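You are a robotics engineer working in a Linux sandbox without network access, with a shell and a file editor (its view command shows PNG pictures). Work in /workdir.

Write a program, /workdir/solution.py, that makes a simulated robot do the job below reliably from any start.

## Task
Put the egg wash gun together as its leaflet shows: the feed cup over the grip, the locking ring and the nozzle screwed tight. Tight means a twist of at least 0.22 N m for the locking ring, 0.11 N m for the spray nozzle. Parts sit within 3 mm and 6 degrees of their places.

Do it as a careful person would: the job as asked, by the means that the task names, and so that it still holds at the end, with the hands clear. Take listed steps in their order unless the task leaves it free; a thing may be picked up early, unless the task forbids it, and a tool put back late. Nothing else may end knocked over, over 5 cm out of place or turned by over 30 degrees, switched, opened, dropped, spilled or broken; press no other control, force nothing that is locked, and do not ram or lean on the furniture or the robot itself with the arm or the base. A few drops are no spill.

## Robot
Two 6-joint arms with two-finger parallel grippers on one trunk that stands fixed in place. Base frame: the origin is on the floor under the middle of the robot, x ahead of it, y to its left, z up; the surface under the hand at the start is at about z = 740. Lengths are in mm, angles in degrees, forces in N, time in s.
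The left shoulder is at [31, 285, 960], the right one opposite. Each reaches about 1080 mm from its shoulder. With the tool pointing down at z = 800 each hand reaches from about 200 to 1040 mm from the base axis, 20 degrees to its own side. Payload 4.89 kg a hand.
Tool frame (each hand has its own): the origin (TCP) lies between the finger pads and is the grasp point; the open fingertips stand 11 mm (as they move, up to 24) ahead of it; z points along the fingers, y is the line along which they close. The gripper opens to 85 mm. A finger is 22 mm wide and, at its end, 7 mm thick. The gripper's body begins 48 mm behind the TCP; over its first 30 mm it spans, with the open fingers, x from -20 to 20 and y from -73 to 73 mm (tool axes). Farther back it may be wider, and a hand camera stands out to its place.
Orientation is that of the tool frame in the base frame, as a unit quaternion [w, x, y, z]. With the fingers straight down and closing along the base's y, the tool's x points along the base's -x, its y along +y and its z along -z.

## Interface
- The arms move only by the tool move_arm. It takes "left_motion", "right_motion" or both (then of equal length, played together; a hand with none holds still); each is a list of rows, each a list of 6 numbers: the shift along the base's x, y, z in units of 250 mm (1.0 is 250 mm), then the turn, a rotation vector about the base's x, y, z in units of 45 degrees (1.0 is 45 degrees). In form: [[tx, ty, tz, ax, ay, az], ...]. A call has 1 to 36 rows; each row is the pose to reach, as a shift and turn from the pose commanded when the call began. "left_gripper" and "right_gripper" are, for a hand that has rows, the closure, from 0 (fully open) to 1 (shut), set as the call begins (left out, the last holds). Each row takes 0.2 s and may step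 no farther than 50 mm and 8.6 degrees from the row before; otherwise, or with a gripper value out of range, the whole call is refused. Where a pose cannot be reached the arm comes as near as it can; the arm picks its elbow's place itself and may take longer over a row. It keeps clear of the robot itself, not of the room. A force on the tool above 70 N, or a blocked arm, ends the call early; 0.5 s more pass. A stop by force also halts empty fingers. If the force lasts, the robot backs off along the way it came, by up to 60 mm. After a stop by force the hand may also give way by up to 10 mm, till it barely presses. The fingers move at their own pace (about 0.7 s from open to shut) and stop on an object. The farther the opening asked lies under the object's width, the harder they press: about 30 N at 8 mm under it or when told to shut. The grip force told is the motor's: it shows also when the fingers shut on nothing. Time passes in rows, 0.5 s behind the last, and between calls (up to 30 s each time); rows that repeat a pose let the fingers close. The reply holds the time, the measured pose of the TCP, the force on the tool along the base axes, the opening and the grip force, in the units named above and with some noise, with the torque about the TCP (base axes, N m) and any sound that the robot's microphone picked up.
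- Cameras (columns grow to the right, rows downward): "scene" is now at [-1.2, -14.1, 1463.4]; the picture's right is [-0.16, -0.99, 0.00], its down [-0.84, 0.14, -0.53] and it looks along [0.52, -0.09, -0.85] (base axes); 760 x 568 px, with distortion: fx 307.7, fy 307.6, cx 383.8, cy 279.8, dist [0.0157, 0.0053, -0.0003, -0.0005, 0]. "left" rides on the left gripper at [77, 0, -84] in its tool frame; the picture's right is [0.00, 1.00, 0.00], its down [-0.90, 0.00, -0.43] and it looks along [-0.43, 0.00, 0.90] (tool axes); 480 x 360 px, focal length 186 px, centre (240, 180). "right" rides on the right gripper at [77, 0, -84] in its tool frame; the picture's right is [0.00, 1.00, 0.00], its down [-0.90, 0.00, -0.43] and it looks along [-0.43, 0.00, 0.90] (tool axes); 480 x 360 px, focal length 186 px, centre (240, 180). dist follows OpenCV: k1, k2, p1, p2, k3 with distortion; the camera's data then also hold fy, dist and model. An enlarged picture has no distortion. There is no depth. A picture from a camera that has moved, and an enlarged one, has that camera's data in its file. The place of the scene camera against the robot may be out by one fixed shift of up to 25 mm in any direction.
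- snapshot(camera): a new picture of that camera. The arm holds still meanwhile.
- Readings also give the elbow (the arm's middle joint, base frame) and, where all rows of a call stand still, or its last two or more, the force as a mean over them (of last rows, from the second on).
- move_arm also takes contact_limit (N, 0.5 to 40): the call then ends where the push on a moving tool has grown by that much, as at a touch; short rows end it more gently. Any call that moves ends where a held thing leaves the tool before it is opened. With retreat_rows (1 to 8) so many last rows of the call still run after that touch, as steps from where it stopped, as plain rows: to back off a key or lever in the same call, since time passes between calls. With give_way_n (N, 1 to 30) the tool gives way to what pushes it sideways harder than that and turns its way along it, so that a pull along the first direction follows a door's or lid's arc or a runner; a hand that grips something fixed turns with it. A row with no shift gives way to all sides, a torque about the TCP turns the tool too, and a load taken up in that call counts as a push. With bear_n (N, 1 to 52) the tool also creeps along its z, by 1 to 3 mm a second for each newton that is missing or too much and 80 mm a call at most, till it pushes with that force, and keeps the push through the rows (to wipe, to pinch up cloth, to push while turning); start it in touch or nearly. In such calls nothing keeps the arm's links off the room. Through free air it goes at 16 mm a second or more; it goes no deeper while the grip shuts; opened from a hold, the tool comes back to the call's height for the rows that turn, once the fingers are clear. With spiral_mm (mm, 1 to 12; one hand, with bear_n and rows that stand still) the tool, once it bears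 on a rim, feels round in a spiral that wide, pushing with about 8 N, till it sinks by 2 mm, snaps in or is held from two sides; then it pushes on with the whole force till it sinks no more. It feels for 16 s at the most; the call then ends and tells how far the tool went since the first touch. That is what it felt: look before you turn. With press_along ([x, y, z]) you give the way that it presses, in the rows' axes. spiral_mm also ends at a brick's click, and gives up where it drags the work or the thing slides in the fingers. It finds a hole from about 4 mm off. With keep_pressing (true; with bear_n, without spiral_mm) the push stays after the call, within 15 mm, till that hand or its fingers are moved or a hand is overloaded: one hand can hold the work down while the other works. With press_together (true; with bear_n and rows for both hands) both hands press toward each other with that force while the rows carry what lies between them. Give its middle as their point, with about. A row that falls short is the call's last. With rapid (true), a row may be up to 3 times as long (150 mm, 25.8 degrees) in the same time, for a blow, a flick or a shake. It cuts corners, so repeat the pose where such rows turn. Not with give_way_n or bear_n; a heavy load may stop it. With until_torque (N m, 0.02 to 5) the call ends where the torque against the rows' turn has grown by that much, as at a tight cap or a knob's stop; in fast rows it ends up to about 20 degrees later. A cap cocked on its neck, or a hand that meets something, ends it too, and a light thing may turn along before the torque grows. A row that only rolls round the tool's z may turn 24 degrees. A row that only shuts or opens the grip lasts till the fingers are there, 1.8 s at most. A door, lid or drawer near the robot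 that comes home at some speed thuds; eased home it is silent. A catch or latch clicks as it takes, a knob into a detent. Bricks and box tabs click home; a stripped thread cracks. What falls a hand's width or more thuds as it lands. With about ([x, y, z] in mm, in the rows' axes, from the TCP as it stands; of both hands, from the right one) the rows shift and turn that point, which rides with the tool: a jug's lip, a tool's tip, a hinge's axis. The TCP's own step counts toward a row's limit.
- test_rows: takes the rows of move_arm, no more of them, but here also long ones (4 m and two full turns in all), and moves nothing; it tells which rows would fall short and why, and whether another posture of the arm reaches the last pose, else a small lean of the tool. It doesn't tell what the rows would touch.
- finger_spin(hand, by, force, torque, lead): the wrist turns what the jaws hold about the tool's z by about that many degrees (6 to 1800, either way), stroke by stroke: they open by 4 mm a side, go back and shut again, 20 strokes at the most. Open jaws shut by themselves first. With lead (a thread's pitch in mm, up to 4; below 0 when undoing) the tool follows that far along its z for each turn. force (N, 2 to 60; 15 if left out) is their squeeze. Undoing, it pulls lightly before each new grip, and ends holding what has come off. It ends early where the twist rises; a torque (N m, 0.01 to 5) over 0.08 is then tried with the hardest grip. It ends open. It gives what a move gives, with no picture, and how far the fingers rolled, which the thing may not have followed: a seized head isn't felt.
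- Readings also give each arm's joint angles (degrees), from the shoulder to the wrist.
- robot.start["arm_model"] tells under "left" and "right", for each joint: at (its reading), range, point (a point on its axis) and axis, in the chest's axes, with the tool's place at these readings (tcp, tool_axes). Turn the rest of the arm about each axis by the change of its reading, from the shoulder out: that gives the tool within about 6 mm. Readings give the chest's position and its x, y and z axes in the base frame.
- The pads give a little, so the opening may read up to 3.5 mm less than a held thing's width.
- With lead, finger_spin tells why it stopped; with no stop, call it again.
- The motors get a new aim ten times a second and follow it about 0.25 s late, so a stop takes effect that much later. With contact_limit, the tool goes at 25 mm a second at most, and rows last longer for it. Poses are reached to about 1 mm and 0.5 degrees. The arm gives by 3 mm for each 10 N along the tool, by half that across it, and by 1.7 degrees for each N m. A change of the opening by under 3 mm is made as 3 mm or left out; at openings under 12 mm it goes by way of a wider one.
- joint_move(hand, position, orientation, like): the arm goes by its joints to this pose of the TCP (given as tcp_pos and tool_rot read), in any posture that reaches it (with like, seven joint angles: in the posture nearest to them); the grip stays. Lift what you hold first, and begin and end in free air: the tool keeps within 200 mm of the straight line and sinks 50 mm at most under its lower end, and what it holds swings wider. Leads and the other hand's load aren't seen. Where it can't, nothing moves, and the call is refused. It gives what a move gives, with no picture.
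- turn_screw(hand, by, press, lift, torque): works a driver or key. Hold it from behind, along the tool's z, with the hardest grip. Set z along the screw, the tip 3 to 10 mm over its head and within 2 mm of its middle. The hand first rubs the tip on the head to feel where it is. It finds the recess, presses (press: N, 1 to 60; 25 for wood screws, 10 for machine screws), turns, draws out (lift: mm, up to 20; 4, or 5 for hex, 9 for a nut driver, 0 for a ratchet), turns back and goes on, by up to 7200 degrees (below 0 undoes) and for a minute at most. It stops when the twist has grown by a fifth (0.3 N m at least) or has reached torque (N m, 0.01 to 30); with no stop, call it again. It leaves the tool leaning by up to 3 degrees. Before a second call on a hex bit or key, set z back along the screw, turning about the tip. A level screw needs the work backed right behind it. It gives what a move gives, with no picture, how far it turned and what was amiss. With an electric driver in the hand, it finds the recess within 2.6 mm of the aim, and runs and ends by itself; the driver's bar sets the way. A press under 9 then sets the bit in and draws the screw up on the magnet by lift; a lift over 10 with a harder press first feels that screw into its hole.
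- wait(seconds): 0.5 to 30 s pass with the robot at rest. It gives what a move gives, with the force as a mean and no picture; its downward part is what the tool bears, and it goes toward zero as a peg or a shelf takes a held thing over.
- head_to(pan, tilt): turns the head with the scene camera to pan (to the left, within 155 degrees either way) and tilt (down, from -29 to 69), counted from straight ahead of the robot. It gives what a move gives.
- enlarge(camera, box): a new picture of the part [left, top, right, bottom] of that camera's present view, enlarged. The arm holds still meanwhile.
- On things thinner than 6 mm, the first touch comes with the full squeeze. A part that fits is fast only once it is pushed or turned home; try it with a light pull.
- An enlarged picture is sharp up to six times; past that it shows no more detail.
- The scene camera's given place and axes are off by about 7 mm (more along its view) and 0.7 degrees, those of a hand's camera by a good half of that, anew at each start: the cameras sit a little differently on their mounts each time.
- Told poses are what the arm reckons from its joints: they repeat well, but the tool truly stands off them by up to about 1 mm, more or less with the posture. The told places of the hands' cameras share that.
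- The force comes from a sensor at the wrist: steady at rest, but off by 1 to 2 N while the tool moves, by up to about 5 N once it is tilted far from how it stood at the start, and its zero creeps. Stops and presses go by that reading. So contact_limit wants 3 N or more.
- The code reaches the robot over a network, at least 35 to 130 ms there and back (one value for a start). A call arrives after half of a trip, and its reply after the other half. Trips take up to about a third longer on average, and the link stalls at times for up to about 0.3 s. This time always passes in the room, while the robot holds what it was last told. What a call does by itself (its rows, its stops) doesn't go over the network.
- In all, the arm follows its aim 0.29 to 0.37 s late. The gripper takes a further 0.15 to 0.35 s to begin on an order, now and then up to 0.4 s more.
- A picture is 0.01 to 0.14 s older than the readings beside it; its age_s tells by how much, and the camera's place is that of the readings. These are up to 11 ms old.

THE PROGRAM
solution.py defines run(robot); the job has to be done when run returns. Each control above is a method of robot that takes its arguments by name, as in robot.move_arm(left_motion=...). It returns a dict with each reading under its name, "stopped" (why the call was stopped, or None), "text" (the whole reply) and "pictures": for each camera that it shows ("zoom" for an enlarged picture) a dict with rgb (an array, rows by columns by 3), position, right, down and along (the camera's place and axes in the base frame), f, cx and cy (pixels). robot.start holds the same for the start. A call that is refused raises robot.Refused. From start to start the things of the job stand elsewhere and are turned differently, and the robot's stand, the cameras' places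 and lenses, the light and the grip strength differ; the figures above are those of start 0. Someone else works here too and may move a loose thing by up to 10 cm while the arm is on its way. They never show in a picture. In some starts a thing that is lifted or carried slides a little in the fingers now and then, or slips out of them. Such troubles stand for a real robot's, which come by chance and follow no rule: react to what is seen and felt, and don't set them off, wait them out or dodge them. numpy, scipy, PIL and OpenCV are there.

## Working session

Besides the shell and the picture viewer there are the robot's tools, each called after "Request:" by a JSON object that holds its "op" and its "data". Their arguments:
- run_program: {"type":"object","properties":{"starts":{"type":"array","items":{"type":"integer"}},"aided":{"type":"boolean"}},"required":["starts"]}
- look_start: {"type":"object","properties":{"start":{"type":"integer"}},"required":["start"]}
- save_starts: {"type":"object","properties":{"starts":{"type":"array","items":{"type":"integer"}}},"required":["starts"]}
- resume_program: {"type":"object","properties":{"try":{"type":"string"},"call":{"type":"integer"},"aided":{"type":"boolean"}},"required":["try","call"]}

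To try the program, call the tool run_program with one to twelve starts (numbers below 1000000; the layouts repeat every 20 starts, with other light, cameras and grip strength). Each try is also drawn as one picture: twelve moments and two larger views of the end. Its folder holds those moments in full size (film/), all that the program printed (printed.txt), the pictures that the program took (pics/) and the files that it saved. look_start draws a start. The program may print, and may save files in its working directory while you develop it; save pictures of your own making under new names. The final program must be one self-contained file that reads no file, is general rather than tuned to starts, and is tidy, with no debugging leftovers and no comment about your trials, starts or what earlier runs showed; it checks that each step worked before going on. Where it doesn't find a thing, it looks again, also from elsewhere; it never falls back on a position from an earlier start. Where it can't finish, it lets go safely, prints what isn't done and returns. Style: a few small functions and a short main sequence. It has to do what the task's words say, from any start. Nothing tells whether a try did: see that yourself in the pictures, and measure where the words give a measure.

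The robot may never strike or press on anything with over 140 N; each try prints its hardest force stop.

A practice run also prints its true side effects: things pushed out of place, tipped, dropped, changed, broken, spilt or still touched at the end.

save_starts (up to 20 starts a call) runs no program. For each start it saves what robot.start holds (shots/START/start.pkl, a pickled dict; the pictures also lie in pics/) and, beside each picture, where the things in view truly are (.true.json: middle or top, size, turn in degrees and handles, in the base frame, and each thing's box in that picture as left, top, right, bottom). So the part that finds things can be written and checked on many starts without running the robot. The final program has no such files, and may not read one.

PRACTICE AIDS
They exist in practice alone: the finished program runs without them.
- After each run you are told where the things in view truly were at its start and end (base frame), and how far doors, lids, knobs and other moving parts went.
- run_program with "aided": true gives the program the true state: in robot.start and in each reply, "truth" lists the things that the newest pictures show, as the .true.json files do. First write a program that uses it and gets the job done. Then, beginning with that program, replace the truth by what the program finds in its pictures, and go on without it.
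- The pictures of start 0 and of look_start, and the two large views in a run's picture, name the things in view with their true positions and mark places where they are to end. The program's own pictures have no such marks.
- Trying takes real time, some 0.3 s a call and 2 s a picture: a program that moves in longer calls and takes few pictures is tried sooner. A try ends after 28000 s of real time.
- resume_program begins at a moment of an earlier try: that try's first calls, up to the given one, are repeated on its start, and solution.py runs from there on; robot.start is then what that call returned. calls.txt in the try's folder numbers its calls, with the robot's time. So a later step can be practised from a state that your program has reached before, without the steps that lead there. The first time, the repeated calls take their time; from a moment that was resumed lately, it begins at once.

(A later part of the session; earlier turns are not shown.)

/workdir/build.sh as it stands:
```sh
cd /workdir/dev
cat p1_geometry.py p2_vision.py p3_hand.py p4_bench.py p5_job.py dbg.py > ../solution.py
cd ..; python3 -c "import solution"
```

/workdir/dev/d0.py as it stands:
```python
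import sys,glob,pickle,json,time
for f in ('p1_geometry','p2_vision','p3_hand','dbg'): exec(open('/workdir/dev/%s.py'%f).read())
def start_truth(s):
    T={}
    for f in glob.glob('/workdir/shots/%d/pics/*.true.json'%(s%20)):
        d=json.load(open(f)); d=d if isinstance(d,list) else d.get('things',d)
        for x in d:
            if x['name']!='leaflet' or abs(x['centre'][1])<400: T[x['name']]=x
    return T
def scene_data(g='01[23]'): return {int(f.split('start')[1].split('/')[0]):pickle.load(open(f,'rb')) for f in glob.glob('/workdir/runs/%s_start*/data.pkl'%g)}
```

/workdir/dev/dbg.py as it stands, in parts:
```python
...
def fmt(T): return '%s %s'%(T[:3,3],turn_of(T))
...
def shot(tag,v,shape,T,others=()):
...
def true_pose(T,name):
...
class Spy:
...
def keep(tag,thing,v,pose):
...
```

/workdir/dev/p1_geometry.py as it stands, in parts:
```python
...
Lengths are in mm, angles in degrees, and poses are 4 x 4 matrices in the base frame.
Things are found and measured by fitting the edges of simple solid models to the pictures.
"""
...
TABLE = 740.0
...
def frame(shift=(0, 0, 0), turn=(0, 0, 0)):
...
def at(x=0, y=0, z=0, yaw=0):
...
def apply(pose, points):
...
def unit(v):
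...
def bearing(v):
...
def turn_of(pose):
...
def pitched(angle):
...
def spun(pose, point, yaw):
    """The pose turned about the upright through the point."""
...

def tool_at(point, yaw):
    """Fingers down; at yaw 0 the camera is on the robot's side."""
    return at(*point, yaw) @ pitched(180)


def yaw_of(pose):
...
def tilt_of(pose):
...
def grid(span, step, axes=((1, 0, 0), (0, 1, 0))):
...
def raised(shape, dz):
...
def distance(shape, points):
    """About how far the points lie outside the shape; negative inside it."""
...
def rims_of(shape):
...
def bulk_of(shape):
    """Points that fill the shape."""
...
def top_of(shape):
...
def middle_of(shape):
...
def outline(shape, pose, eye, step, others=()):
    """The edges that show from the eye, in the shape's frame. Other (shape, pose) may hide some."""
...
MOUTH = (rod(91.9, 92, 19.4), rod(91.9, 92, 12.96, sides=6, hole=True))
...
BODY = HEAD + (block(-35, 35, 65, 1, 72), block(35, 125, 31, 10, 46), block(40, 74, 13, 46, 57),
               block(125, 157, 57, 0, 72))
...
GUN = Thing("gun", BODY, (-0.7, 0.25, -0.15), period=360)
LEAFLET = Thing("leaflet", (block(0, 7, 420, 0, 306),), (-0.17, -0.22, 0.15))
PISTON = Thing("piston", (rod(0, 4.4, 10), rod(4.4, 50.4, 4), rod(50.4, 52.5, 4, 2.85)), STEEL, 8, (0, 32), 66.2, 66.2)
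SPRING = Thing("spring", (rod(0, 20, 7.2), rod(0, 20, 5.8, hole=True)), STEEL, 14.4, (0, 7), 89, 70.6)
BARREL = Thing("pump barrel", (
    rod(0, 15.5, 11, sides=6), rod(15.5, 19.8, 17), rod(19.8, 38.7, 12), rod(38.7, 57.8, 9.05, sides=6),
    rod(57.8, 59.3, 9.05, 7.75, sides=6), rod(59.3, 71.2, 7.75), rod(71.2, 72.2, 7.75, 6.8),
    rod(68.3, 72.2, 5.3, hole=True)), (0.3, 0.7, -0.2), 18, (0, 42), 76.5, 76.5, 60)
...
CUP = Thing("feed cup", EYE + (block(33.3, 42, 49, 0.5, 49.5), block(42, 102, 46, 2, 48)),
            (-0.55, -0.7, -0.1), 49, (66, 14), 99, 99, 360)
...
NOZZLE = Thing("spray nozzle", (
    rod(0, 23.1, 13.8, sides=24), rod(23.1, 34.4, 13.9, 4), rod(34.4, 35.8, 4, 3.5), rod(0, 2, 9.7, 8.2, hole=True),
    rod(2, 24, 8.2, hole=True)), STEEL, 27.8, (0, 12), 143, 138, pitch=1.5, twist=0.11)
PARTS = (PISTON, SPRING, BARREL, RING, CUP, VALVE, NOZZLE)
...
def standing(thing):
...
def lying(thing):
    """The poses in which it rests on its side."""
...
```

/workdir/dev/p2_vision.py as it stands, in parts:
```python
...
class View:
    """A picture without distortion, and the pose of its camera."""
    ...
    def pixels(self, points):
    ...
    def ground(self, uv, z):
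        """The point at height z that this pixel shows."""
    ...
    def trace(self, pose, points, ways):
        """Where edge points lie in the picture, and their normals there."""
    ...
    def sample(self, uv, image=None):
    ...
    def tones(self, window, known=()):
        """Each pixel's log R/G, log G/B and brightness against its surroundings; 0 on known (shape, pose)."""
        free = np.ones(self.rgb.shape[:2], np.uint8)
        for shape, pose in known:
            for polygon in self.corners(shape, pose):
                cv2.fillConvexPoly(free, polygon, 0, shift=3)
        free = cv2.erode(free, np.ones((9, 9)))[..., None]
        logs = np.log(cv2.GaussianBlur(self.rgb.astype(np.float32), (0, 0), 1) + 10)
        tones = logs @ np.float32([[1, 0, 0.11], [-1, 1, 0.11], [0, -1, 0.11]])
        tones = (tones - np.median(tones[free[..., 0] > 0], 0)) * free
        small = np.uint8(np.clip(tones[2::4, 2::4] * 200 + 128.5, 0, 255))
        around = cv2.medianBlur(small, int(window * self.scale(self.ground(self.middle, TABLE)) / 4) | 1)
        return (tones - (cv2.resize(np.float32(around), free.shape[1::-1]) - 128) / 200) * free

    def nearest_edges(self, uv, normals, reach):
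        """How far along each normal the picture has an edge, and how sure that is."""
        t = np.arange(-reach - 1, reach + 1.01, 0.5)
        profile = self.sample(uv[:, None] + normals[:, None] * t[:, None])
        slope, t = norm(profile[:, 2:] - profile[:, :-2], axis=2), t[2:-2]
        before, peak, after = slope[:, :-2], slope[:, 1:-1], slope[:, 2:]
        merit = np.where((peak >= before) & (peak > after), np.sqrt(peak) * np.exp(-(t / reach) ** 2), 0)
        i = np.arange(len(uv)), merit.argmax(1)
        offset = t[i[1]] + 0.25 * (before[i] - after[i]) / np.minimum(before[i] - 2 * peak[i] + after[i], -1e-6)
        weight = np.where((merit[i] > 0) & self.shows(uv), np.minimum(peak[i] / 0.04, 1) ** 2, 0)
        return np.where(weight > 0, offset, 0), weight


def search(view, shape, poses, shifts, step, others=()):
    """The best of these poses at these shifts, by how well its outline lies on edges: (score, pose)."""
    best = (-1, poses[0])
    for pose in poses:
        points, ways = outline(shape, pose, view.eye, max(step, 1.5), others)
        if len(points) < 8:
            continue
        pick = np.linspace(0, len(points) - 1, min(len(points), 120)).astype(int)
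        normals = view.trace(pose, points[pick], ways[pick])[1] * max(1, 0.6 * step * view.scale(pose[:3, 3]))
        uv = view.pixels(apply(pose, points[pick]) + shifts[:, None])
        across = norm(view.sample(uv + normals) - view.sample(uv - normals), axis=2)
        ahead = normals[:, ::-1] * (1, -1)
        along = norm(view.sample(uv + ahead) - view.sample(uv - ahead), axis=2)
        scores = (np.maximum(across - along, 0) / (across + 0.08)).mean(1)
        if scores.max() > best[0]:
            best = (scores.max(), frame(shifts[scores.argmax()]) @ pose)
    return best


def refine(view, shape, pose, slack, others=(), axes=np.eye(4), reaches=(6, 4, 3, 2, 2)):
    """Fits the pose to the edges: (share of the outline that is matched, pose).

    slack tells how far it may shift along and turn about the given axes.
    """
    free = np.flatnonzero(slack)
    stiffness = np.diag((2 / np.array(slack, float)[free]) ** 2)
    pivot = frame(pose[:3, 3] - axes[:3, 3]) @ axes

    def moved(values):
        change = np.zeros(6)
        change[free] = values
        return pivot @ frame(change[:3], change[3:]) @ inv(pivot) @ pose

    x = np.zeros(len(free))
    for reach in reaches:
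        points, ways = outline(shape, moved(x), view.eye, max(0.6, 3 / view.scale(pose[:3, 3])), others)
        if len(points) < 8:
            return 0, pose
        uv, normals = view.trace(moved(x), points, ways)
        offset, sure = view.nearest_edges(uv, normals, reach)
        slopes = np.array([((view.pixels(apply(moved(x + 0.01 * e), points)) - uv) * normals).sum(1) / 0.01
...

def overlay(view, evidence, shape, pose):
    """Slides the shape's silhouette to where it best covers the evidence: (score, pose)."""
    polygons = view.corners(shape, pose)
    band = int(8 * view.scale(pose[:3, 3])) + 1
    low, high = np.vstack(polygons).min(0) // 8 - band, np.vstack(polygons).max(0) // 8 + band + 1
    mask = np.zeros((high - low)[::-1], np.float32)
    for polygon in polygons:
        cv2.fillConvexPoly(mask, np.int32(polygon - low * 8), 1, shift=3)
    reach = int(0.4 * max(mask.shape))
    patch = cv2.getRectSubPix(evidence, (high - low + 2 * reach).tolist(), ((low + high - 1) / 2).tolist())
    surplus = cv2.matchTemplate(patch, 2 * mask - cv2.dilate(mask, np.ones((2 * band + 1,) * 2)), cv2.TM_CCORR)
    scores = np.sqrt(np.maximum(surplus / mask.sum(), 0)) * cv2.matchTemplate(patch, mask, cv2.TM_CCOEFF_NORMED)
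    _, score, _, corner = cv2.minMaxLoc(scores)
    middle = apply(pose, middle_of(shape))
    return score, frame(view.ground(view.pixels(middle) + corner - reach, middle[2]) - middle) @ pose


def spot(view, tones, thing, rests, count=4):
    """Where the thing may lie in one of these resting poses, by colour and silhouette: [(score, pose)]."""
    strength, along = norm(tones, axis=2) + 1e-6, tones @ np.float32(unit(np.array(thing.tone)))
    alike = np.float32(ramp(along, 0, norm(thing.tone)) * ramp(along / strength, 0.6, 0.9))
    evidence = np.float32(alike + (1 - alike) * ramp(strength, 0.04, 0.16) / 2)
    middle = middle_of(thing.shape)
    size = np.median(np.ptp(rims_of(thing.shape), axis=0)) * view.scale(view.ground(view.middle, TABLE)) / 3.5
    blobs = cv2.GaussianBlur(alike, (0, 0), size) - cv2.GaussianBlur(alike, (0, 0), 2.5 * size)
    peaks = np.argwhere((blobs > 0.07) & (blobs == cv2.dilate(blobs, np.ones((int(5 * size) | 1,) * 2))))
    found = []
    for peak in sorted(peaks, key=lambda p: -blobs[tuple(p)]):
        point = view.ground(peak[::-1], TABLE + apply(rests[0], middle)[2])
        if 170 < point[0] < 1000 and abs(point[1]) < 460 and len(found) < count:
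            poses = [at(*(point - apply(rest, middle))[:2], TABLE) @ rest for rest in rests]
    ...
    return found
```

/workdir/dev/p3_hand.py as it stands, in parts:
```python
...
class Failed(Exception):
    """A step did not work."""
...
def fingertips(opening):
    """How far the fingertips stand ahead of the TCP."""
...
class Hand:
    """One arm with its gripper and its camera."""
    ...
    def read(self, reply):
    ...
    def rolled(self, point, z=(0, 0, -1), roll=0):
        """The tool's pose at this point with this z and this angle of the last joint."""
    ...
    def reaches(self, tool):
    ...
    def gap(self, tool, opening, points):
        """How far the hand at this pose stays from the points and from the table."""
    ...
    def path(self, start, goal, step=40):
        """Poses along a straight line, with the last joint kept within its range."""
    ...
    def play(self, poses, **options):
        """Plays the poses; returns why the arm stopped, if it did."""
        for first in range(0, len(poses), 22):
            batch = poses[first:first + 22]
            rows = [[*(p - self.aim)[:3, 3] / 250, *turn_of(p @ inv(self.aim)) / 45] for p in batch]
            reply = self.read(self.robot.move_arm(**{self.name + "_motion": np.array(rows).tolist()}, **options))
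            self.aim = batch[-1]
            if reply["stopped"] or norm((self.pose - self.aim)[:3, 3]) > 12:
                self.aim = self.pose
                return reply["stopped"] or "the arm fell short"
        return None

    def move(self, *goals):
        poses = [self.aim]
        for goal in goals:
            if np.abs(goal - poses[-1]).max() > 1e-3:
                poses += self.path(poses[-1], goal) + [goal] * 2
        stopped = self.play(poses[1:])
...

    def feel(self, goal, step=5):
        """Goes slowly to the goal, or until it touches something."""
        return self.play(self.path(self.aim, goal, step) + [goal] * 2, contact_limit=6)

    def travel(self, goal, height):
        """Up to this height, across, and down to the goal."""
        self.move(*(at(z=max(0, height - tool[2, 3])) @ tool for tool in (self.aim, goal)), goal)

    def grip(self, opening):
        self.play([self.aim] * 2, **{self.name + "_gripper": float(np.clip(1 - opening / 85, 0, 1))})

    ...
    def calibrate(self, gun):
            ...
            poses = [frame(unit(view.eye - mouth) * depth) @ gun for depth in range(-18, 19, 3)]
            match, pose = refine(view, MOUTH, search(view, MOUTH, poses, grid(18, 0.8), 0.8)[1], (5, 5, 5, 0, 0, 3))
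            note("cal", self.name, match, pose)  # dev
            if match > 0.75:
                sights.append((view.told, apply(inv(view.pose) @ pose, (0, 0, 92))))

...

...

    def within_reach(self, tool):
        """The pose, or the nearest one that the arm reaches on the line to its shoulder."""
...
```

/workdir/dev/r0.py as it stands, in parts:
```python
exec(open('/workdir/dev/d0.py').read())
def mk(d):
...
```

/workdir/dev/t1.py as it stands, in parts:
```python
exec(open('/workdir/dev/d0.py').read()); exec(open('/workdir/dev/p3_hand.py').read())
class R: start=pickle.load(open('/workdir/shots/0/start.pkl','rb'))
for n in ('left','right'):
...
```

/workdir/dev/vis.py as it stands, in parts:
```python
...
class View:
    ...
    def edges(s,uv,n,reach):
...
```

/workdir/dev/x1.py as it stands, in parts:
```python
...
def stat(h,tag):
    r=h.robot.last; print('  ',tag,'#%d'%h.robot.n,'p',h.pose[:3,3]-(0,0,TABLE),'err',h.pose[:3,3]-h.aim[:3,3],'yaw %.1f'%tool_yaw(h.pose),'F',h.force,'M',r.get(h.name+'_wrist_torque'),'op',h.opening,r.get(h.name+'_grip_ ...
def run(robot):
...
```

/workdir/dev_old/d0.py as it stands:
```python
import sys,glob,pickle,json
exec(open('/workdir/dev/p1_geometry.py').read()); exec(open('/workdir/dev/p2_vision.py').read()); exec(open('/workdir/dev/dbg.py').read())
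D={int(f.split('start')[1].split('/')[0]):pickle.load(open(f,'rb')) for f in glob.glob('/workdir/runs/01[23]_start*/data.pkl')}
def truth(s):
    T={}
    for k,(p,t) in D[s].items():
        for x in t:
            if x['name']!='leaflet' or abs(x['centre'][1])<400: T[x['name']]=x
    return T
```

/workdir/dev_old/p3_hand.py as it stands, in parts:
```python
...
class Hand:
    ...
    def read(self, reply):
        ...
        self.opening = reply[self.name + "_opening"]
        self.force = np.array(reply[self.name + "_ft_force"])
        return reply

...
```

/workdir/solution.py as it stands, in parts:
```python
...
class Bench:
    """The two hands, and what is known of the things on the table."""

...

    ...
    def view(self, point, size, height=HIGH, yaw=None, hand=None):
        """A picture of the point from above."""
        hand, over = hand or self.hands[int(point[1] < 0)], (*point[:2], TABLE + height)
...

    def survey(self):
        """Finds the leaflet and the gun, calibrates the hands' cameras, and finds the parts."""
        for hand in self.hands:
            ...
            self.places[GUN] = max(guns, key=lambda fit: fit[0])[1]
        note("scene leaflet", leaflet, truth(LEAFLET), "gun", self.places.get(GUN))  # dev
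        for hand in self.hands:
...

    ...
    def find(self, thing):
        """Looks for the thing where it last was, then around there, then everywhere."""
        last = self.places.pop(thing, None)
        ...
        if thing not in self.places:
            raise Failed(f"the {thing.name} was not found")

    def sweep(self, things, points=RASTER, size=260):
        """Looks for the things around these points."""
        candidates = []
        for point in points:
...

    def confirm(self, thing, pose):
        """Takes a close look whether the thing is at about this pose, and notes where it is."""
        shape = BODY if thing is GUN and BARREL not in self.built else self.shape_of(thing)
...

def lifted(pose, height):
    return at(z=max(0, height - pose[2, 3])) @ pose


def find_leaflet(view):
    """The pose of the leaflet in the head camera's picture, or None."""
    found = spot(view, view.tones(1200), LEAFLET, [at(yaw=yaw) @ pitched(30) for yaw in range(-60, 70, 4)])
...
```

```bash
cd /workdir; python3 - <<'E'
s=open('dev/p2_vision.py').read()
a=s.index('def search('); b=s.index('def overlay(')
s=s[:a]+'''def search(view, shape, poses, shifts, step, others=()):
    """The one of these poses, at one of these shifts, whose outline lies best on edges."""
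    best = (-1, poses[0])
    for pose in poses:
        points, ways = outline(shape, pose, view.eye, max(step, 1.5), others)
        if len(points) < 8:
            continue
        pick = np.linspace(0, len(points) - 1, min(len(points), 150)).astype(int)
        normals = view.trace(pose, points[pick], ways[pick])[1] * max(1, 0.6 * step * view.scale(pose[:3, 3]))
        scores = view.contrast(view.pixels(apply(pose, points[pick]) + shifts[:, None]), normals, 0.05).mean(1)
        if scores.max() > best[0]:
            best = (scores.max(), frame(shifts[scores.argmax()]) @ pose)
    return best[1]


def refine(view, shape, pose, slack, others=(), axes=np.eye(4)):
    """Draws the outline onto the nearest edges. slack tells how far it may shift along and turn about the axes."""
    free = np.flatnonzero(slack)
    stiffness = np.diag((2 / np.array(slack, float)[free]) ** 2)
    pivot = frame(pose[:3, 3] - axes[:3, 3]) @ axes

    def moved(values):
        change = np.zeros(6)
        change[free] = values
        return pivot @ frame(change[:3], change[3:]) @ inv(pivot) @ pose

    x = np.zeros(len(free))
    for reach in (5, 4, 3, 2, 2):
        points, ways = outline(shape, moved(x), view.eye, max(0.6, 3 / view.scale(pose[:3, 3])), others)
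        if len(points) < 8:
            break
        uv, normals = view.trace(moved(x), points, ways)
        offset, sure = view.nearest_edges(uv, normals, reach)
        slopes = np.array([((view.pixels(apply(moved(x + 0.01 * e), points)) - uv) * normals).sum(1) / 0.01
                           for e in np.eye(len(x))]).T
        dx = np.zeros(len(x))
        for _ in range(5):
            weighted = slopes.T * sure / (1 + ((slopes @ dx - offset) * 3 / reach) ** 2) ** 2
            dx = np.linalg.solve(weighted @ slopes + stiffness, weighted @ offset - stiffness @ x)
        x += dx
    return moved(x)


def match(view, shape, pose, others=()):
    """How much of the outline lies on edges, from 0 to 1."""
    scale = view.scale(pose[:3, 3])
    uv, normals = view.trace(pose, *outline(shape, pose, view.eye, max(0.6, 3 / scale), others))
    shows = view.shows(uv)
    if shows.sum() < max(8, len(uv) / 4):
        return 0
    near = uv + normals * np.linspace(-1, 1, 5)[:, None, None] * max(0.7, 0.4 * scale)
    return view.contrast(near, normals * max(1, 0.3 * scale), 0.01).max(0)[shows].mean()


def fit(view, shape, pose, span, turn, others=()):
    """Fits a shape that rests within span mm and turn degrees of the pose: (match, pose)."""
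    step, turn_step = max(0.8, span / 14), max(3, turn / 12)
    poses = [spun(pose, apply(pose, middle_of(shape)), yaw) for yaw in grid(turn, turn_step, [[1]])[:, 0]]
    pose = search(view, shape, poses, grid(span, step), step, others)
    pose = refine(view, shape, pose, (3, 3, 0, 0, 0, min(turn, turn_step)), others)
    exact, blocks = (tuple(s for s in shape if (s.sides == 4) == kind) for kind in (False, True))
    if exact and blocks:  # the blocks' edges are rounded, so the other pieces have the last word
        pose = refine(view, exact, pose, (1, 1, 0, 0, 0, 1.5), [*others, (blocks, pose)])
    return match(view, shape, pose, others), pose


'''+s[b:]
s=s.replace('''    def nearest_edges(''','''    def contrast(self, uv, normals, floor):
        """How clearly the picture changes across these edge points and not along them, from 0 to 1."""
        across, along = (norm(self.sample(uv + way) - self.sample(uv - way), axis=2)
                         for way in (normals, normals[:, ::-1] * (1, -1)))
        return np.maximum(across - 2 * along, 0) / (across + floor)

    def nearest_edges(''')
s=s.replace("if 170 < point[0] < 1000 and abs(point[1]) < 460 and","if 200 < point[0] < 1000 and abs(point[1]) < 460 and")
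s=s.replace("free = cv2.erode(free, np.ones((9, 9)))","free = cv2.erode(free, np.ones((9, 9)))")
open('dev/p2_vision.py','w').write(s)

s=open('dev/p3_hand.py').read()
s=s.replace('''            match, pose = refine(view, MOUTH, search(view, MOUTH, poses, grid(18, 0.8), 0.8)[1], (5, 5, 5, 0, 0, 3))
            note("cal", self.name, match, pose)  # dev
            if match > 0.75:
''','''            pose = refine(view, MOUTH, search(view, MOUTH, poses, grid(18, 0.8), 0.8), (5, 5, 5, 0, 0, 3))
            note("cal", self.name, match(view, MOUTH, pose), pose)  # dev
            if match(view, MOUTH, pose) > 0.6:
''')
s=s.replace('''        return out > 150 and 260 < np.hypot(out, up) < 795 and abs(across @ tool[:3, 2]) < 0.85 \\
            and abs(self.roll(tool)) < 171
''','''        from_other = norm((apply(tool, (0, 0, -242)) - self.shoulder * (1, -1, 1))[:2])
        return (out > 150 and 260 < np.hypot(out, up) < 795 and from_other > 330
                and abs(across @ tool[:3, 2]) < 0.85 and abs(self.roll(tool)) < 171)
''')
s=s.replace('''            self.aim = batch[-1]
            if reply["stopped"] or norm((self.pose - self.aim)[:3, 3]) > 12:
                self.aim = self.pose
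                return reply["stopped"] or "the arm fell short"
''','''            off = norm((self.pose - batch[-1])[:3, 3]), norm(turn_of(self.pose @ inv(batch[-1])))
            self.aim = self.pose if reply["stopped"] or max(off) > 0.9 else batch[-1]
            if max(off) > 0.9 and not reply["stopped"]: note("   off", np.array(off), len(batch))  # dev
            if reply["stopped"] or off[0] > 15:
                return reply["stopped"] or "the arm fell short"
''')
s=s.replace('''        for first in range(0, len(poses), 22):
            batch = poses[first:first + 22]
''','''        for first in range(0, len(poses), 20):
            batch = poses[first:first + 20] + [poses[first:first + 20][-1]] * 2
''').replace("poses += self.path(poses[-1], goal) + [goal] * 2","poses += self.path(poses[-1], goal) + [goal]").replace("self.path(self.aim, goal, step) + [goal] * 2, contact","self.path(self.aim, goal, step), contact").replace("self.play([self.aim] * 2, **{","self.play([self.aim], **{")
s=s.replace('''            if np.abs(goal - poses[-1]).max() > 1e-3:
''','''            if np.abs(goal - poses[-1]).max() > 1e-3:
''')
open('dev/p3_hand.py','w').write(s)
E
cat > dev/p4_bench.py <<'E'


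# ---------------------------------------------------------------- finding things

HIGH = TABLE + 330  # from this height on a hand clears everything
RASTER = [(x, y, TABLE) for y, way in ((300, 1), (100, -1), (-100, 1), (-300, -1)) for x in (280, 440, 600, 760)[::way]]
SEEN = 0.43  # the least match of a thing that is there


def attempt(step, tries):
    for left in reversed(range(tries)):
        try:
            return step()
        except Failed as error:
            note("FAILED", error)  # dev
            if not left:
                raise


def find_leaflet(view):
    """The pose of the leaflet in the head camera's picture, or None."""
    found = spot(view, view.tones(1200), LEAFLET, [at(yaw=yaw) @ pitched(30) for yaw in range(-60, 70, 4)])
    score, pose = max(found, key=lambda fit: fit[0], default=(0, None))
    note("leaflet", score)  # dev
    if score < 0.45:
        return None
    middle = apply(pose, middle_of(LEAFLET.shape))
    poses = [frame(unit(view.eye - middle) * depth) @ spun(pose, middle, yaw)
             for yaw in range(-10, 11, 2) for depth in range(-30, 31, 15)]
    pose = refine(view, LEAFLET.shape, search(view, LEAFLET.shape, poses, grid(28, 4), 5), (20, 20, 20, 0, 0, 5))
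    return frame(view.ground(view.pixels(pose[:3, 3]), TABLE) - pose[:3, 3]) @ pose


class Bench:
    """The two hands, and what is known of the things on the table."""

    def __init__(self, robot):
        self.robot = robot
        self.hands = Hand(robot, "left"), Hand(robot, "right")
        self.places = {}  # the poses of the things on the table
        self.built = {}  # the heights of the parts on the gun

    def shape_of(self, thing):
        if thing is not GUN or not self.built:
            return thing.shape
        whole = sum((raised(part.shape, height) for part, height in self.built.items()), BODY)
        return tuple(s for s in whole if not s.hole)

    def model_of(self, thing):
        """The shape to look for: the gun's mouth shows until the barrel covers it."""
        return self.shape_of(thing) if BARREL in self.built else thing.shape

    def known(self, *but):
        return [(self.shape_of(thing), pose) for thing, pose in self.places.items() if thing not in but]

    def cloud(self, *but):
        return np.vstack([apply(pose, bulk_of(shape)) for shape, pose in self.known(*but)] + [(0, 0, 0)])

    def park(self, hand):
        rest = tool_at((330, hand.side * 620, HIGH + 30), 0)
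        if norm(hand.aim - rest) > 10:
            hand.travel(rest, rest[2, 3])

    def go(self, hand, goal):
        """Takes the hand over everything to the goal, or to as low above it as there is room."""
        self.park(self.hands[hand is self.hands[0]])
        cloud = self.cloud()

        def lowest(poses_at, height):
            while height < HIGH + 30 and any(hand.gap(pose, hand.opening, cloud) < 12 for pose in poses_at(height)):
                height += 20
            return height

        goal = lifted(goal, lowest(lambda z: [lifted(goal, z)], goal[2, 3]))
        least = max(TABLE + top_of(self.shape_of(GUN)) + 45, goal[2, 3], hand.aim[2, 3])
        hand.travel(goal, lowest(lambda z: hand.path(lifted(hand.aim, z), lifted(goal, z)), least))

    def view(self, point, size, height=HIGH, yaw=None, hand=None):
        """A picture of the point from above."""
        hand, over = hand or self.hands[int(point[1] < 0)], (*point[:2], min(height, HIGH))
        roll = 0 if yaw is None else np.clip(hand.roll(tool_at(over, yaw)), -160, 160)
        self.go(hand, hand.within_reach(hand.rolled(over, roll=roll)))
        return hand.look(point, size)

    def survey(self):
        """Finds the leaflet and the gun, calibrates the hands' cameras, and finds the parts."""
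        for hand in self.hands:
            self.park(hand)
        for pan, tilt in ((0, 48), (15, 42), (-15, 54)):
            self.robot.head_to(pan=pan, tilt=tilt)
            box = [0, 0, *self.robot.start["pictures"]["scene"]["rgb"].shape[1::-1]]
            view = View(self.robot.enlarge(camera="scene", box=box)["pictures"]["zoom"])
            leaflet = find_leaflet(view)
            if leaflet is not None:
                self.places[LEAFLET] = leaflet
                break
        guns = spot(view, view.tones(600, self.known()), GUN, standing(GUN))
        note("scene leaflet", leaflet, truth(LEAFLET), "gun", [(round(g[0], 2), fmt(g[1])) for g in guns])  # dev
        if leaflet is not None:
            self.confirm(LEAFLET, leaflet, 60)
        if guns:
            self.places[GUN] = max(guns, key=lambda fit: fit[0])[1]
        self.find(GUN, moved=True)
        for hand in self.hands:
            attempt(lambda: self.calibrate(hand), 3)
        self.sweep(PARTS)

    def calibrate(self, hand):
        self.view(apply(self.places[GUN], (0, 0, 92)), 300, hand=hand)
        try:
            hand.calibrate(self.places[GUN])
        except Failed:
            self.find(GUN)
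            raise

    def find(self, thing, moved=False):
        """Looks for the thing where it last was, then around there, then everywhere."""
        last = self.places.pop(thing, None)
        if last is not None and (moved or not self.confirm(thing, last)):
            self.sweep([thing], [apply(last, middle_of(thing.shape))], 360)
        if thing not in self.places:
            self.sweep([thing])
        if thing not in self.places:
            raise Failed(f"the {thing.name} was not found")

    def sweep(self, things, points=RASTER, size=260):
        """Looks for the things around these points."""
        candidates, tried = [], []
        for point in points:
            view = self.view(point, size)
            tones = view.tones(200, self.known() + view.hand)
            for thing in things:
                for rests in (lying(thing),) if thing is NOZZLE else (standing(thing),):
                    candidates += [(score, thing, pose) for score, pose in spot(view, tones, thing, rests)]
        for score, thing, pose in sorted(candidates, key=lambda c: -c[0]):
            middle = apply(pose, middle_of(thing.shape))
            taken = any(distance(shape, apply(inv(place), middle)) < 8 for shape, place in self.known())
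            again = any(other is thing and norm(point - middle) < 5 for other, point in tried)
            if thing not in self.places and score > 0.12 and not taken and not again and len(tried) < 20:
                tried.append((thing, middle))
                note("candidate", thing, score)  # dev
                self.confirm(thing, pose)

    def confirm(self, thing, pose, span=14):
        """Takes a close look whether the thing is at about this pose, and notes where it is."""
        shape, lies = self.model_of(thing), tilt_of(pose) > 45
        size = np.ptp(rims_of(shape), axis=0).max() + 60

        def look(pose, turn, yaw=None):
            view = self.view(apply(pose, middle_of(shape)), size, TABLE + max(160, size), yaw)
            score, pose = fit(view, shape, pose, span, turn, self.known(thing) + view.hand)
            note("confirm", thing, score, pose, truth(thing)); shot("confirm " + thing.name, view, shape, pose); keep("confirm", thing, view, pose)  # dev
            return score, pose

        score, pose = look(pose, 90 if lies else {15: 0, 60: 30}.get(thing.period, 15))
        if lies and score > SEEN - 0.05:
            ends = (spun(pose, apply(pose, middle_of(shape)), yaw) for yaw in (0, 180))
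            score, pose = max((look(end, 12, bearing(end[:2, 2])) for end in ends), key=lambda fit: fit[0])
        if score > SEEN:
            self.places[thing] = pose
        return score > SEEN
E
python3 - <<'E'
s=open('/workdir/dev/p1_geometry.py').read()
s=s.replace('''def tool_at(point''','''def lifted(pose, height):
    return at(z=max(0, height - pose[2, 3])) @ pose


def tool_at(point''').replace("(-0.17, -0.22, 0.15))","(-0.17, -0.22, 0.15), period=360)")
open('/workdir/dev/p1_geometry.py','w').write(s)
s=open('/workdir/dev/p3_hand.py').read()
s=s.replace("self.move(*(at(z=max(0, height - tool[2, 3])) @ tool for tool in (self.aim, goal)), goal)","self.move(lifted(self.aim, height), lifted(goal, height), goal)")
open('/workdir/dev/p3_hand.py','w').write(s)
E
cat > dev/p5_job.py <<'E'


# ---------------------------------------------------------------- putting parts on

def grasps(part, pose):
    """The poses of the tool in the frame of a part that stands or lies at this pose."""
    tip = fingertips(part.width)
    if tilt_of(pose) < 45:
        yaws = {CUP: [0], BARREL: range(30, 360, 60)}.get(part, range(0, 360, 15))
        return [tool_at((part.hold[0], 0, part.hold[1] + tip), yaw) for yaw in yaws]
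    up = bearing(pose[2, :2])
    return [at(z=14, yaw=up) @ pitched(180 + lean) @ at(z=8 - tip, yaw=flip) for lean in (60, 75, 90) for flip in (0, 180)]


def plan(bench, part):
    """The hand, the grasp and the part's yaw on the gun that leave most room."""
    pose, gun = bench.places[part], bench.places[GUN]
    others, around, on_gun = bench.cloud(part), bench.cloud(part, GUN), apply(gun, bulk_of(bench.shape_of(GUN)))
    best = (-np.inf, None)
    for hand in bench.hands:
        def merit(tool, gap):
            if not hand.reaches(tool) or not hand.reaches(at(z=100) @ tool):
                return -np.inf
            room = gap(tool)
            return -np.inf if room < 3 else min(room, 25) - abs(hand.roll(tool)) / 30 + hand.side * tool[1, 3] / 100

        def put_gap(tool):
            return min(hand.gap(tool, part.width + 14, around), 4 * hand.gap(tool, part.width + 14, on_gun))

        picks = [(merit(pose @ grasp, lambda tool: hand.gap(tool, part.width + 20, others)), grasp) for grasp in grasps(part, pose)]
        for pick, grasp in sorted(picks, key=lambda p: -p[0])[:6 if tilt_of(pose) > 45 else 1]:
            for yaw in range(0, 360, part.period):
                total = pick + merit(gun @ at(z=part.loose, yaw=yaw) @ grasp, put_gap)
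                if total > best[0]:
                    best = (total, (hand, grasp, yaw))
    if best[1] is None:
        raise Failed(f"no hand can take the {part.name} to the gun")
    note("plan", part, best[0], best[1][0].name, "pick tilt %.0f roll %.0f" % (180 - tilt_of(pose @ best[1][1]), best[1][0].roll(pose @ best[1][1])), "camera z %.0f" % (pose @ best[1][1])[2, 0], "put roll %.0f" % best[1][0].roll(gun @ at(z=part.loose, yaw=best[1][2]) @ best[1][1]))  # dev
    return best[1]


def pick(bench, hand, part, grasp):
    hand.grip(part.width + 20)
    pose = bench.places[part]
    bench.go(hand, at(z=75) @ pose @ grasp)
    view = hand.look(apply(pose, middle_of(part.shape)), np.ptp(rims_of(part.shape), axis=0).max() + 25)
    score, pose = fit(view, part.shape, pose, 3, 3 * (part.period > 15 or tilt_of(pose) > 45), bench.known(part) + view.hand)
    note("hover", part, score, pose, truth(part)); shot("hover", view, part.shape, pose); keep("hover", part, view, pose)  # dev
    if score < SEEN:
        raise Failed(f"the {part.name} was no longer there")
    hand.move(at(z=75) @ pose @ grasp)
    if hand.feel(pose @ grasp):
        raise Failed(f"the fingers met something on their way to the {part.name}")
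    hand.grip(part.width - (4 if part is SPRING else 9))
    note("gripped", hand.opening, LAST[0][hand.name + "_grip_force"], (hand.pose - hand.aim)[:3, 3])  # dev
    hand.load, hand.held = part, inv(hand.pose) @ pose
    hand.held[1, 3] = 0
    del bench.places[part]
    hand.move(at(z=60) @ hand.aim)
    check_load(hand)


def check_load(hand):
    """Makes sure that the part is in the fingers, and measures how it has slid."""
    part = hand.load
    if abs(hand.opening - part.width + 1) > 2.6:
        raise Failed(f"the {part.name} is not in the fingers")
    shape = part.shape
    view = hand.look(apply(hand.pose @ hand.held, middle_of(shape)), np.ptp(rims_of(shape), axis=0).max() + 25)
    pose = refine(view, shape, view.tool @ hand.held, (2, 1, 2, 0, 3, 0), view.hand, view.tool)
    note("load", part, match(view, shape, view.tool @ hand.held, view.hand), match(view, shape, pose, view.hand), hand.opening, (inv(view.tool) @ pose - hand.held)[:3, 3], "%.1f" % turn_of(inv(view.tool) @ pose @ inv(hand.held))[1], "exp", view.tool @ hand.held, truth(part)); shot("load", view, shape, pose, view.hand); keep("load", part, view, view.tool @ hand.held)  # dev


def measure_gun(bench, hand, cover):
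    """Measures where the gun stands now; cover is the (shape, pose) of a part that hides some of it."""
    gun, shape = bench.places[GUN], bench.model_of(GUN)
    view = hand.look(apply(gun, (10, 0, top_of(shape) - 25)), 120)
    score, gun = fit(view, shape, gun, 8, 9, [cover] + view.hand)
    note("gun", score, gun, truth(GUN)); shot("gun", view, shape, gun, [cover] + view.hand); keep("gun", GUN, view, gun)  # dev
    if score < SEEN - 0.05:
        raise Failed("the gun was no longer there")
    bench.places[GUN] = gun
    return view


def put(bench, hand, part, yaw):
    def tool(height):
        return bench.places[GUN] @ at(z=height, yaw=yaw) @ inv(hand.held)

    def excess():
        return (hand.pose @ hand.held)[2, 3] - TABLE - part.loose

    top = top_of(bench.shape_of(GUN))
    above = tool(top + 35)
    bench.go(hand, frame(above[:3, :3] @ (-25, 40, 0) * (1, 1, 0)) @ above)
    check_load(hand)
    measure_gun(bench, hand, (part.shape, hand.pose @ hand.held))
    hand.move(tool(top + 35), tool(top + 4))
    for _ in range(3):
        stopped = hand.feel(tool(part.loose - (0 if part is SPRING else 4)))
        note("down", bool(stopped), excess(), LAST[0][hand.name + "_ft_force"], truth(part))  # dev
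        if excess() < 2:
            break
        hand.play([hand.aim], bear_n=8, spiral_mm=3, press_along=[0, 0, -1])
        hand.aim = hand.pose
        note("spiral", excess(), LAST[0][hand.name + "_ft_force"], hand.pose @ hand.held, truth(part))  # dev
        if excess() < 2:
            break
    check_load(hand)
    release(hand)


def release(hand):
    hand.grip(hand.opening + 15)
    hand.load = None
    hand.move(at(z=70) @ hand.aim)


def height_on_gun(bench, hand, part, height):
    """How high the part sits on the gun."""
    view = measure_gun(bench, hand, (part.shape, bench.places[GUN] @ at(z=height)))
    gun = bench.places[GUN]
    hidden = view.hand + ([(BODY, gun)] if part in (PISTON, SPRING, BARREL) else [])
    pose = search(view, part.shape, [gun @ at(z=height + 8)], grid(16, 0.5, [(0, 0, 1)]), 0.8, hidden)
    pose = refine(view, part.shape, pose, (0.3, 0.3, 2, 0, 0, 2 * (part.period > 15)), hidden)
    note("sits", part, match(view, part.shape, pose, hidden), pose[2, 3] - TABLE, pose, truth(part)); shot("sits", view, part.shape, pose, hidden)  # dev
    return pose[2, 3] - TABLE


def screw(bench, hand, part):
    point = apply(bench.places[GUN], (0, 0, part.loose + part.hold[1] + fingertips(part.width)))
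    hand.grip(part.width + 14)
    bench.go(hand, at(z=70) @ hand.rolled(point))
    hand.feel(hand.rolled(point))
    for _ in range(3):
        reply = hand.read(bench.robot.finger_spin(hand=hand.name, by=1200, force=25, torque=0.7 * part.twist, lead=part.pitch))
        hand.aim = hand.pose
        note("spin", hand.pose, hand.opening, hand.roll(hand.pose))  # dev
        if reply["stopped"]:
            break
    hand.move(hand.rolled(hand.aim[:3, 3], roll=0))
    rest = hand.twist
    hand.grip(part.width - 9)
    for _ in range(30):
        hand.move(hand.aim @ at(yaw=2))
        note("twist", hand.twist - rest, yaw_of(hand.pose), LAST[0][hand.name + "_ft_force"])  # dev
        if hand.twist - rest > 1.35 * part.twist:
            break
    release(hand)


def run(robot):
    robot = Spy(robot)  # dev
    bench = Bench(robot)
    try:
        bench.survey()
        for part in PARTS:
            if part not in bench.places:
                bench.find(part)
            hand, grasp, yaw = plan(bench, part)
            pick(bench, hand, part, grasp)
            put(bench, hand, part, yaw)
            height_on_gun(bench, hand, part, part.loose if part.twist else part.seat)
            if part.twist:
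                screw(bench, hand, part)
                height_on_gun(bench, hand, part, part.seat)
            bench.built[part] = part.seat
    except Failed as error:
        print("Not done:", error)
    for hand in bench.hands:
        bench.park(hand)
    for t in (GUN,) + PARTS: note("end", t, truth(t))  # dev
E
cat > dev/t2.py <<'E'
exec(open('/workdir/dev/d0.py').read())
for f in ('p4_bench','p5_job'): exec(open('/workdir/dev/%s.py'%f).read())
class R: start=pickle.load(open('/workdir/shots/0/start.pkl','rb'))
D=scene_data(); out=[]
def note(*a): out.append('%s %.0f %s %s'%(a[1].name.split()[-1][:3],a[2],a[3][0],' '.join(a[4:]).replace('pick tilt','t').replace('roll ','r').replace('camera z ','c').replace('put ','') if a[1] in(CUP,NOZZLE) else ''))
for s in range(20):
    T=start_truth(s); T.update({t['name']:t for t in D[s]['full'][1] if t['name']=='leaflet' and abs(t['centre'][1])<400})
    b=Bench(R); b.places={t:true_pose(T,t.name) for t in (GUN,LEAFLET)+PARTS}; out.clear(); t0=time.time()
    for p in PARTS:
        try: plan(b,p)
        except Failed: out.append(p.name+' NONE')
        del b.places[p]; b.built[p]=p.seat
    print(s,'|'.join(out),'%.0fs'%(time.time()-t0))
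E
sh build.sh; python3 dev/t2.py
```

```text
0 pis 51 l |spr 46 r |bar 46 r |rin 51 r |cup 47 r t 0 r43 c-0 r-64|val 51 l |noz 28 l t 15 r-67 c0 r-3 1s
1 pis 49 l |spr 42 l |bar 48 l |rin 50 l |cup 52 r t 0 r4 c-0 r-15|val 47 r |noz 49 l t 30 r31 c1 r2 1s
2 pis 43 r |spr 45 r |bar 51 l |rin 50 r |cup 47 r t 0 r90 c-0 r-83|val 50 r |noz 47 l t 30 r-11 c-0 r127 1s
3 pis 49 r |spr 44 r |bar 51 r |rin 52 r |cup 29 r t 0 r-76 c-0 r142|val 49 r |noz 53 r t 30 r70 c0 r-16 1s
4 pis 41 l |spr 30 r |bar 50 l |rin 52 l |cup 49 r t 0 r-23 c-0 r50|val 49 l |noz 49 l t 30 r21 c1 r-54 1s
5 pis 45 l |spr 44 r |bar 50 l |rin 51 l |cup 49 r t 0 r8 c-0 r-72|val 40 l |noz 51 l t 15 r50 c0 r1 1s
6 pis 51 r |spr 44 r |bar 51 l |rin 50 l |cup 37 l t 0 r136 c-0 r155|val 46 r |noz 50 r t 15 r55 c-0 r-18 1s
7 pis 50 l |spr 44 l |bar 50 r |rin 50 l |cup 47 r t 0 r59 c-0 r-120|val 49 r |noz 48 r t 30 r17 c1 r39 1s
8 pis 49 l |spr 42 r |bar 50 l |rin 52 l |cup 49 r t 0 r-51 c-0 r33|val 51 r |spray nozzle NONE 1s
9 pis 51 l |spr 42 l |bar 51 l |rin 50 r |cup 48 r t 0 r7 c-0 r-127|val 45 l |spray nozzle NONE 1s
10 pis 50 l |spr 38 l |bar 50 l |rin 51 l |cup 25 r t 0 r-168 c-0 r-120|val 50 l |spray nozzle NONE 1s
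11 pis 52 l |spr 42 l |bar 54 l |rin 54 l |cup 44 r t 0 r63 c-0 r135|val 50 l |spray nozzle NONE 1s
12 pis 49 r |spr 44 l |bar 49 r |rin 50 l |cup 49 r t 0 r-53 c-0 r-122|val 49 r |noz 51 l t 15 r2 c0 r-13 1s
13 pis 49 r |spr 47 l |bar 51 l |rin 52 l |cup 45 r t 0 r100 c-0 r81|val 49 l |noz 49 r t 30 r-23 c1 r40 1s
14 pis 47 r |spr 46 l |bar 51 l |rin 51 l |cup 46 r t 0 r27 c-0 r128|val 46 l |spray nozzle NONE 1s
15 pis 46 l |spr 32 l |bar 51 l |rin 50 l |cup 44 r t 0 r-169 c-0 r-105|val 49 l |noz 37 l t 30 r44 c-1 r38 1s
16 pis 50 l |spr 44 r |bar 52 l |locking ring NONE|feed cup NONE|val 48 l |noz 45 l t 0 r141 c0 r0 1sTraceback (most recent call last):
  File "/workdir/dev/t2.py", line 8, in <module>
    b=Bench(R); b.places={t:true_pose(T,t.name) for t in (GUN,LEAFLET)+PARTS}; out.clear(); t0=time.time()
                            ~~~~~~~~~^^^^^^^^^^
  File "<string>", line 28, in true_pose
KeyError: 'leaflet'
```

```bash
cd /workdir; python3 - <<'E'
import pickle
s=pickle.load(open('shots/0/start.pkl','rb')); print(s['arm_model']['left']['range'])
E
cat > dev/x5.py <<'E'
def run(robot):
    b=Bench(robot); out=[]
    for h in b.hands: b.park(h)
    def test(h,T):
        start=h.aim; top=lifted(T,TABLE+200); P=h.path(start,top); P=[P[i] for i in np.linspace(0,len(P)-1,min(len(P),10)).astype(int)]+[T]
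        rows=[[*(q-start)[:3,3]/250,*turn_of(q@inv(start))/45] for q in P]
        t=robot.test_rows(**{h.name+'_motion':np.array(rows).tolist()})['text']
        if 'every row' in t: return '.'
        out.append(t[:160])
        return 'O' if 'other arm' in t else 'J' if 'joint' in t else 'x'
    L,R=b.hands
    def table(h,z):
        print(h.name,z)
        for x in (220,250,280,310,340,370):
            print(x,''.join(test(h,h.rolled((x,y,z))) for y in range(0,421,60)))
    L.move(L.rolled((500,200,TABLE+250))); table(L,765); table(L,1070)
    b.park(L); R.move(R.rolled((500,100,TABLE+250))); table(R,765)
    for p in ((100,800,1100),(-100,750,1100)):
        L.move(L.rolled(p)); print(p); table(R,765)
    import collections,re
    print(collections.Counter(re.sub(r'(?<!joint )\b[\d.]+','N',o) for o in out).most_common(6))
E
cat dev/p1_geometry.py dev/p2_vision.py dev/p3_hand.py dev/p4_bench.py dev/dbg.py dev/x5.py > solution.py
```

```text
[[-170.0, 170.0], [-95.0, 112.0], [0.0, 0.0], [2.0, 164.0], [-66.0, 273.0], [-170.0, 170.0], [-175.0, 175.0]]
```

Request:
{"op": "run_program", "data": {"starts": [76], "aided": true}}

```text
start 76: the program ran to its end; ended at 55 s after 247 calls; force stops 0; side effects: none; picture: runs/018_start76/film.png
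truly, at the start (base frame, mm): spray gun body middle [371.0, 92.0, 786.0], turned -179.0 degrees; gun piston middle [475.0, 3.0, 766.0], turned -98.0 degrees; piston spring middle [380.0, -132.0, 750.0], turned -167.0 degrees; pump barrel middle [561.0, 160.0, 776.0], turned 142.0 degrees; feed cup middle [362.0, -334.0, 765.0], turned 62.0 degrees; swirl valve middle [255.0, -56.0, 748.0], turned 105.0 degrees; locking ring middle [284.0, 193.0, 751.0], turned -136.0 degrees; spray nozzle middle [548.0, 25.0, 754.0], turned -65.0 degrees; leaflet middle [735.0, -31.0, 873.0], turned -82.0 degrees; cube tin middle [565.0, -560.0, 767.0], turned -90.0 degrees
truly, at the end (base frame, mm): spray gun body middle [371.0, 92.0, 786.0], turned -179.0 degrees; gun piston middle [475.0, 3.0, 766.0], turned -98.0 degrees; piston spring middle [380.0, -132.0, 750.0], turned -167.0 degrees; pump barrel middle [561.0, 160.0, 776.0], turned 142.0 degrees; feed cup middle [362.0, -334.0, 765.0], turned 62.0 degrees; swirl valve middle [255.0, -56.0, 748.0], turned 105.0 degrees; locking ring middle [284.0, 193.0, 751.0], turned -136.0 degrees; spray nozzle middle [548.0, 25.0, 754.0], turned -65.0 degrees; leaflet middle [735.0, -31.0, 873.0], turned -82.0 degrees
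left 765
220 ....xxxx
250 ....xxxx
280 .....xxx
310 ......xx
340 ........
370 ........
left 1070
220 ........
250 ........
280 ........
310 ........
340 ........
370 ........
right 765
220 .xxxOOOO
250 ....OOOO
280 ....OOOO
310 .....OOO
340 .......O
370 ........
(100, 800, 1100)
right 765
220 .xxxxOOO
250 .....OOO
280 ......OO
310 ......OO
340 .......O
370 ........
(-100, 750, 1100)
right 765
220 .xxxxxxO
250 .......O
280 .......O
310 ........
340 ........
370 ........
[("right hand would fall short: row N (row N: the arm would meet the robot's body; short by N mm and N degrees; no clear posture reaches the last pose from her", 11), ("left hand would fall short: row N (row N: the arm would meet the robot's body; short by N mm and N degrees; no clear posture reaches the last pose from her", 4), ('right hand would fall short: row N, N, N, N (row N: the arm would meet the other arm; short by N mm and N degrees; no clear posture reaches the last pose', 4), ('right hand would fall short: row N, N, N (row N: the arm would meet the other arm; short by N mm and N degrees; no clear posture reaches the last pose fr', 4), ("left hand would fall short: row N (row N: the arm would meet the robot's body; short by N mm and N degrees; no clear posture reaches the last pose from he", 2), ("left hand would fall short: row N (row N: the arm would meet the robot's body; short by N mm and N degrees; no clear posture reaches the last pose from ", 2)]
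```

```bash
cd /workdir; sed -i 's/return (out > 150 and 260 < np.hypot(out, up) < 795 and/return (out > 90 and np.hypot(out, up) < 795 and/' dev/p3_hand.py; cat > dev/t3.py <<'E'
exec(open('/workdir/dev/d0.py').read())
for f in ('p4_bench','p5_job'): exec(open('/workdir/dev/%s.py'%f).read())
class R: start=pickle.load(open('/workdir/shots/0/start.pkl','rb'))
D=scene_data()
for s in (8,9,10,11,14):
    T=start_truth(s); b=Bench(R); b.places={t:true_pose(T,t.name) for t in (GUN,LEAFLET,NOZZLE)}; b.built={p:p.seat for p in PARTS[:6]}
    P=b.places[NOZZLE]; h=b.hands[0]
    print(s,[(h.reaches(P@g),round(h.roll(P@g)),round(h.gap(P@g,48,b.cloud(NOZZLE,GUN))),round(h.gap(P@g,48,b.cloud(NOZZLE,LEAFLET)))) for g in grasps(NOZZLE,P)])
E
python3 dev/t3.py | sed 's/np.True_/T/g; s/np.False_/F/g'
```

```text
8 [(T, 20, 45, -2), (T, -160, 54, -2), (T, 20, 65, -4), (T, -160, 65, -4), (T, 18, 72, -1), (T, -162, 60, -1)]
9 [(T, 59, 45, -10), (T, -121, 54, -10), (T, 56, 65, -10), (T, -124, 65, -10), (T, 51, 72, -1), (T, -129, 72, -1)]
10 [(T, 153, 45, -10), (T, -27, 54, -10), (T, 148, 65, -7), (T, -32, 65, -7), (T, 143, 72, -6), (T, -37, 72, -6)]
11 [(T, 36, 45, -10), (T, -144, 54, -10), (T, 34, 65, -6), (T, -146, 65, -6), (T, 31, 72, -10), (T, -149, 72, -10)]
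14 [(T, 45, 45, -25), (T, -135, 48, -25), (T, 44, 59, -17), (T, -136, 52, -5), (T, 41, 55, -15), (T, -139, 29, 15)]
```

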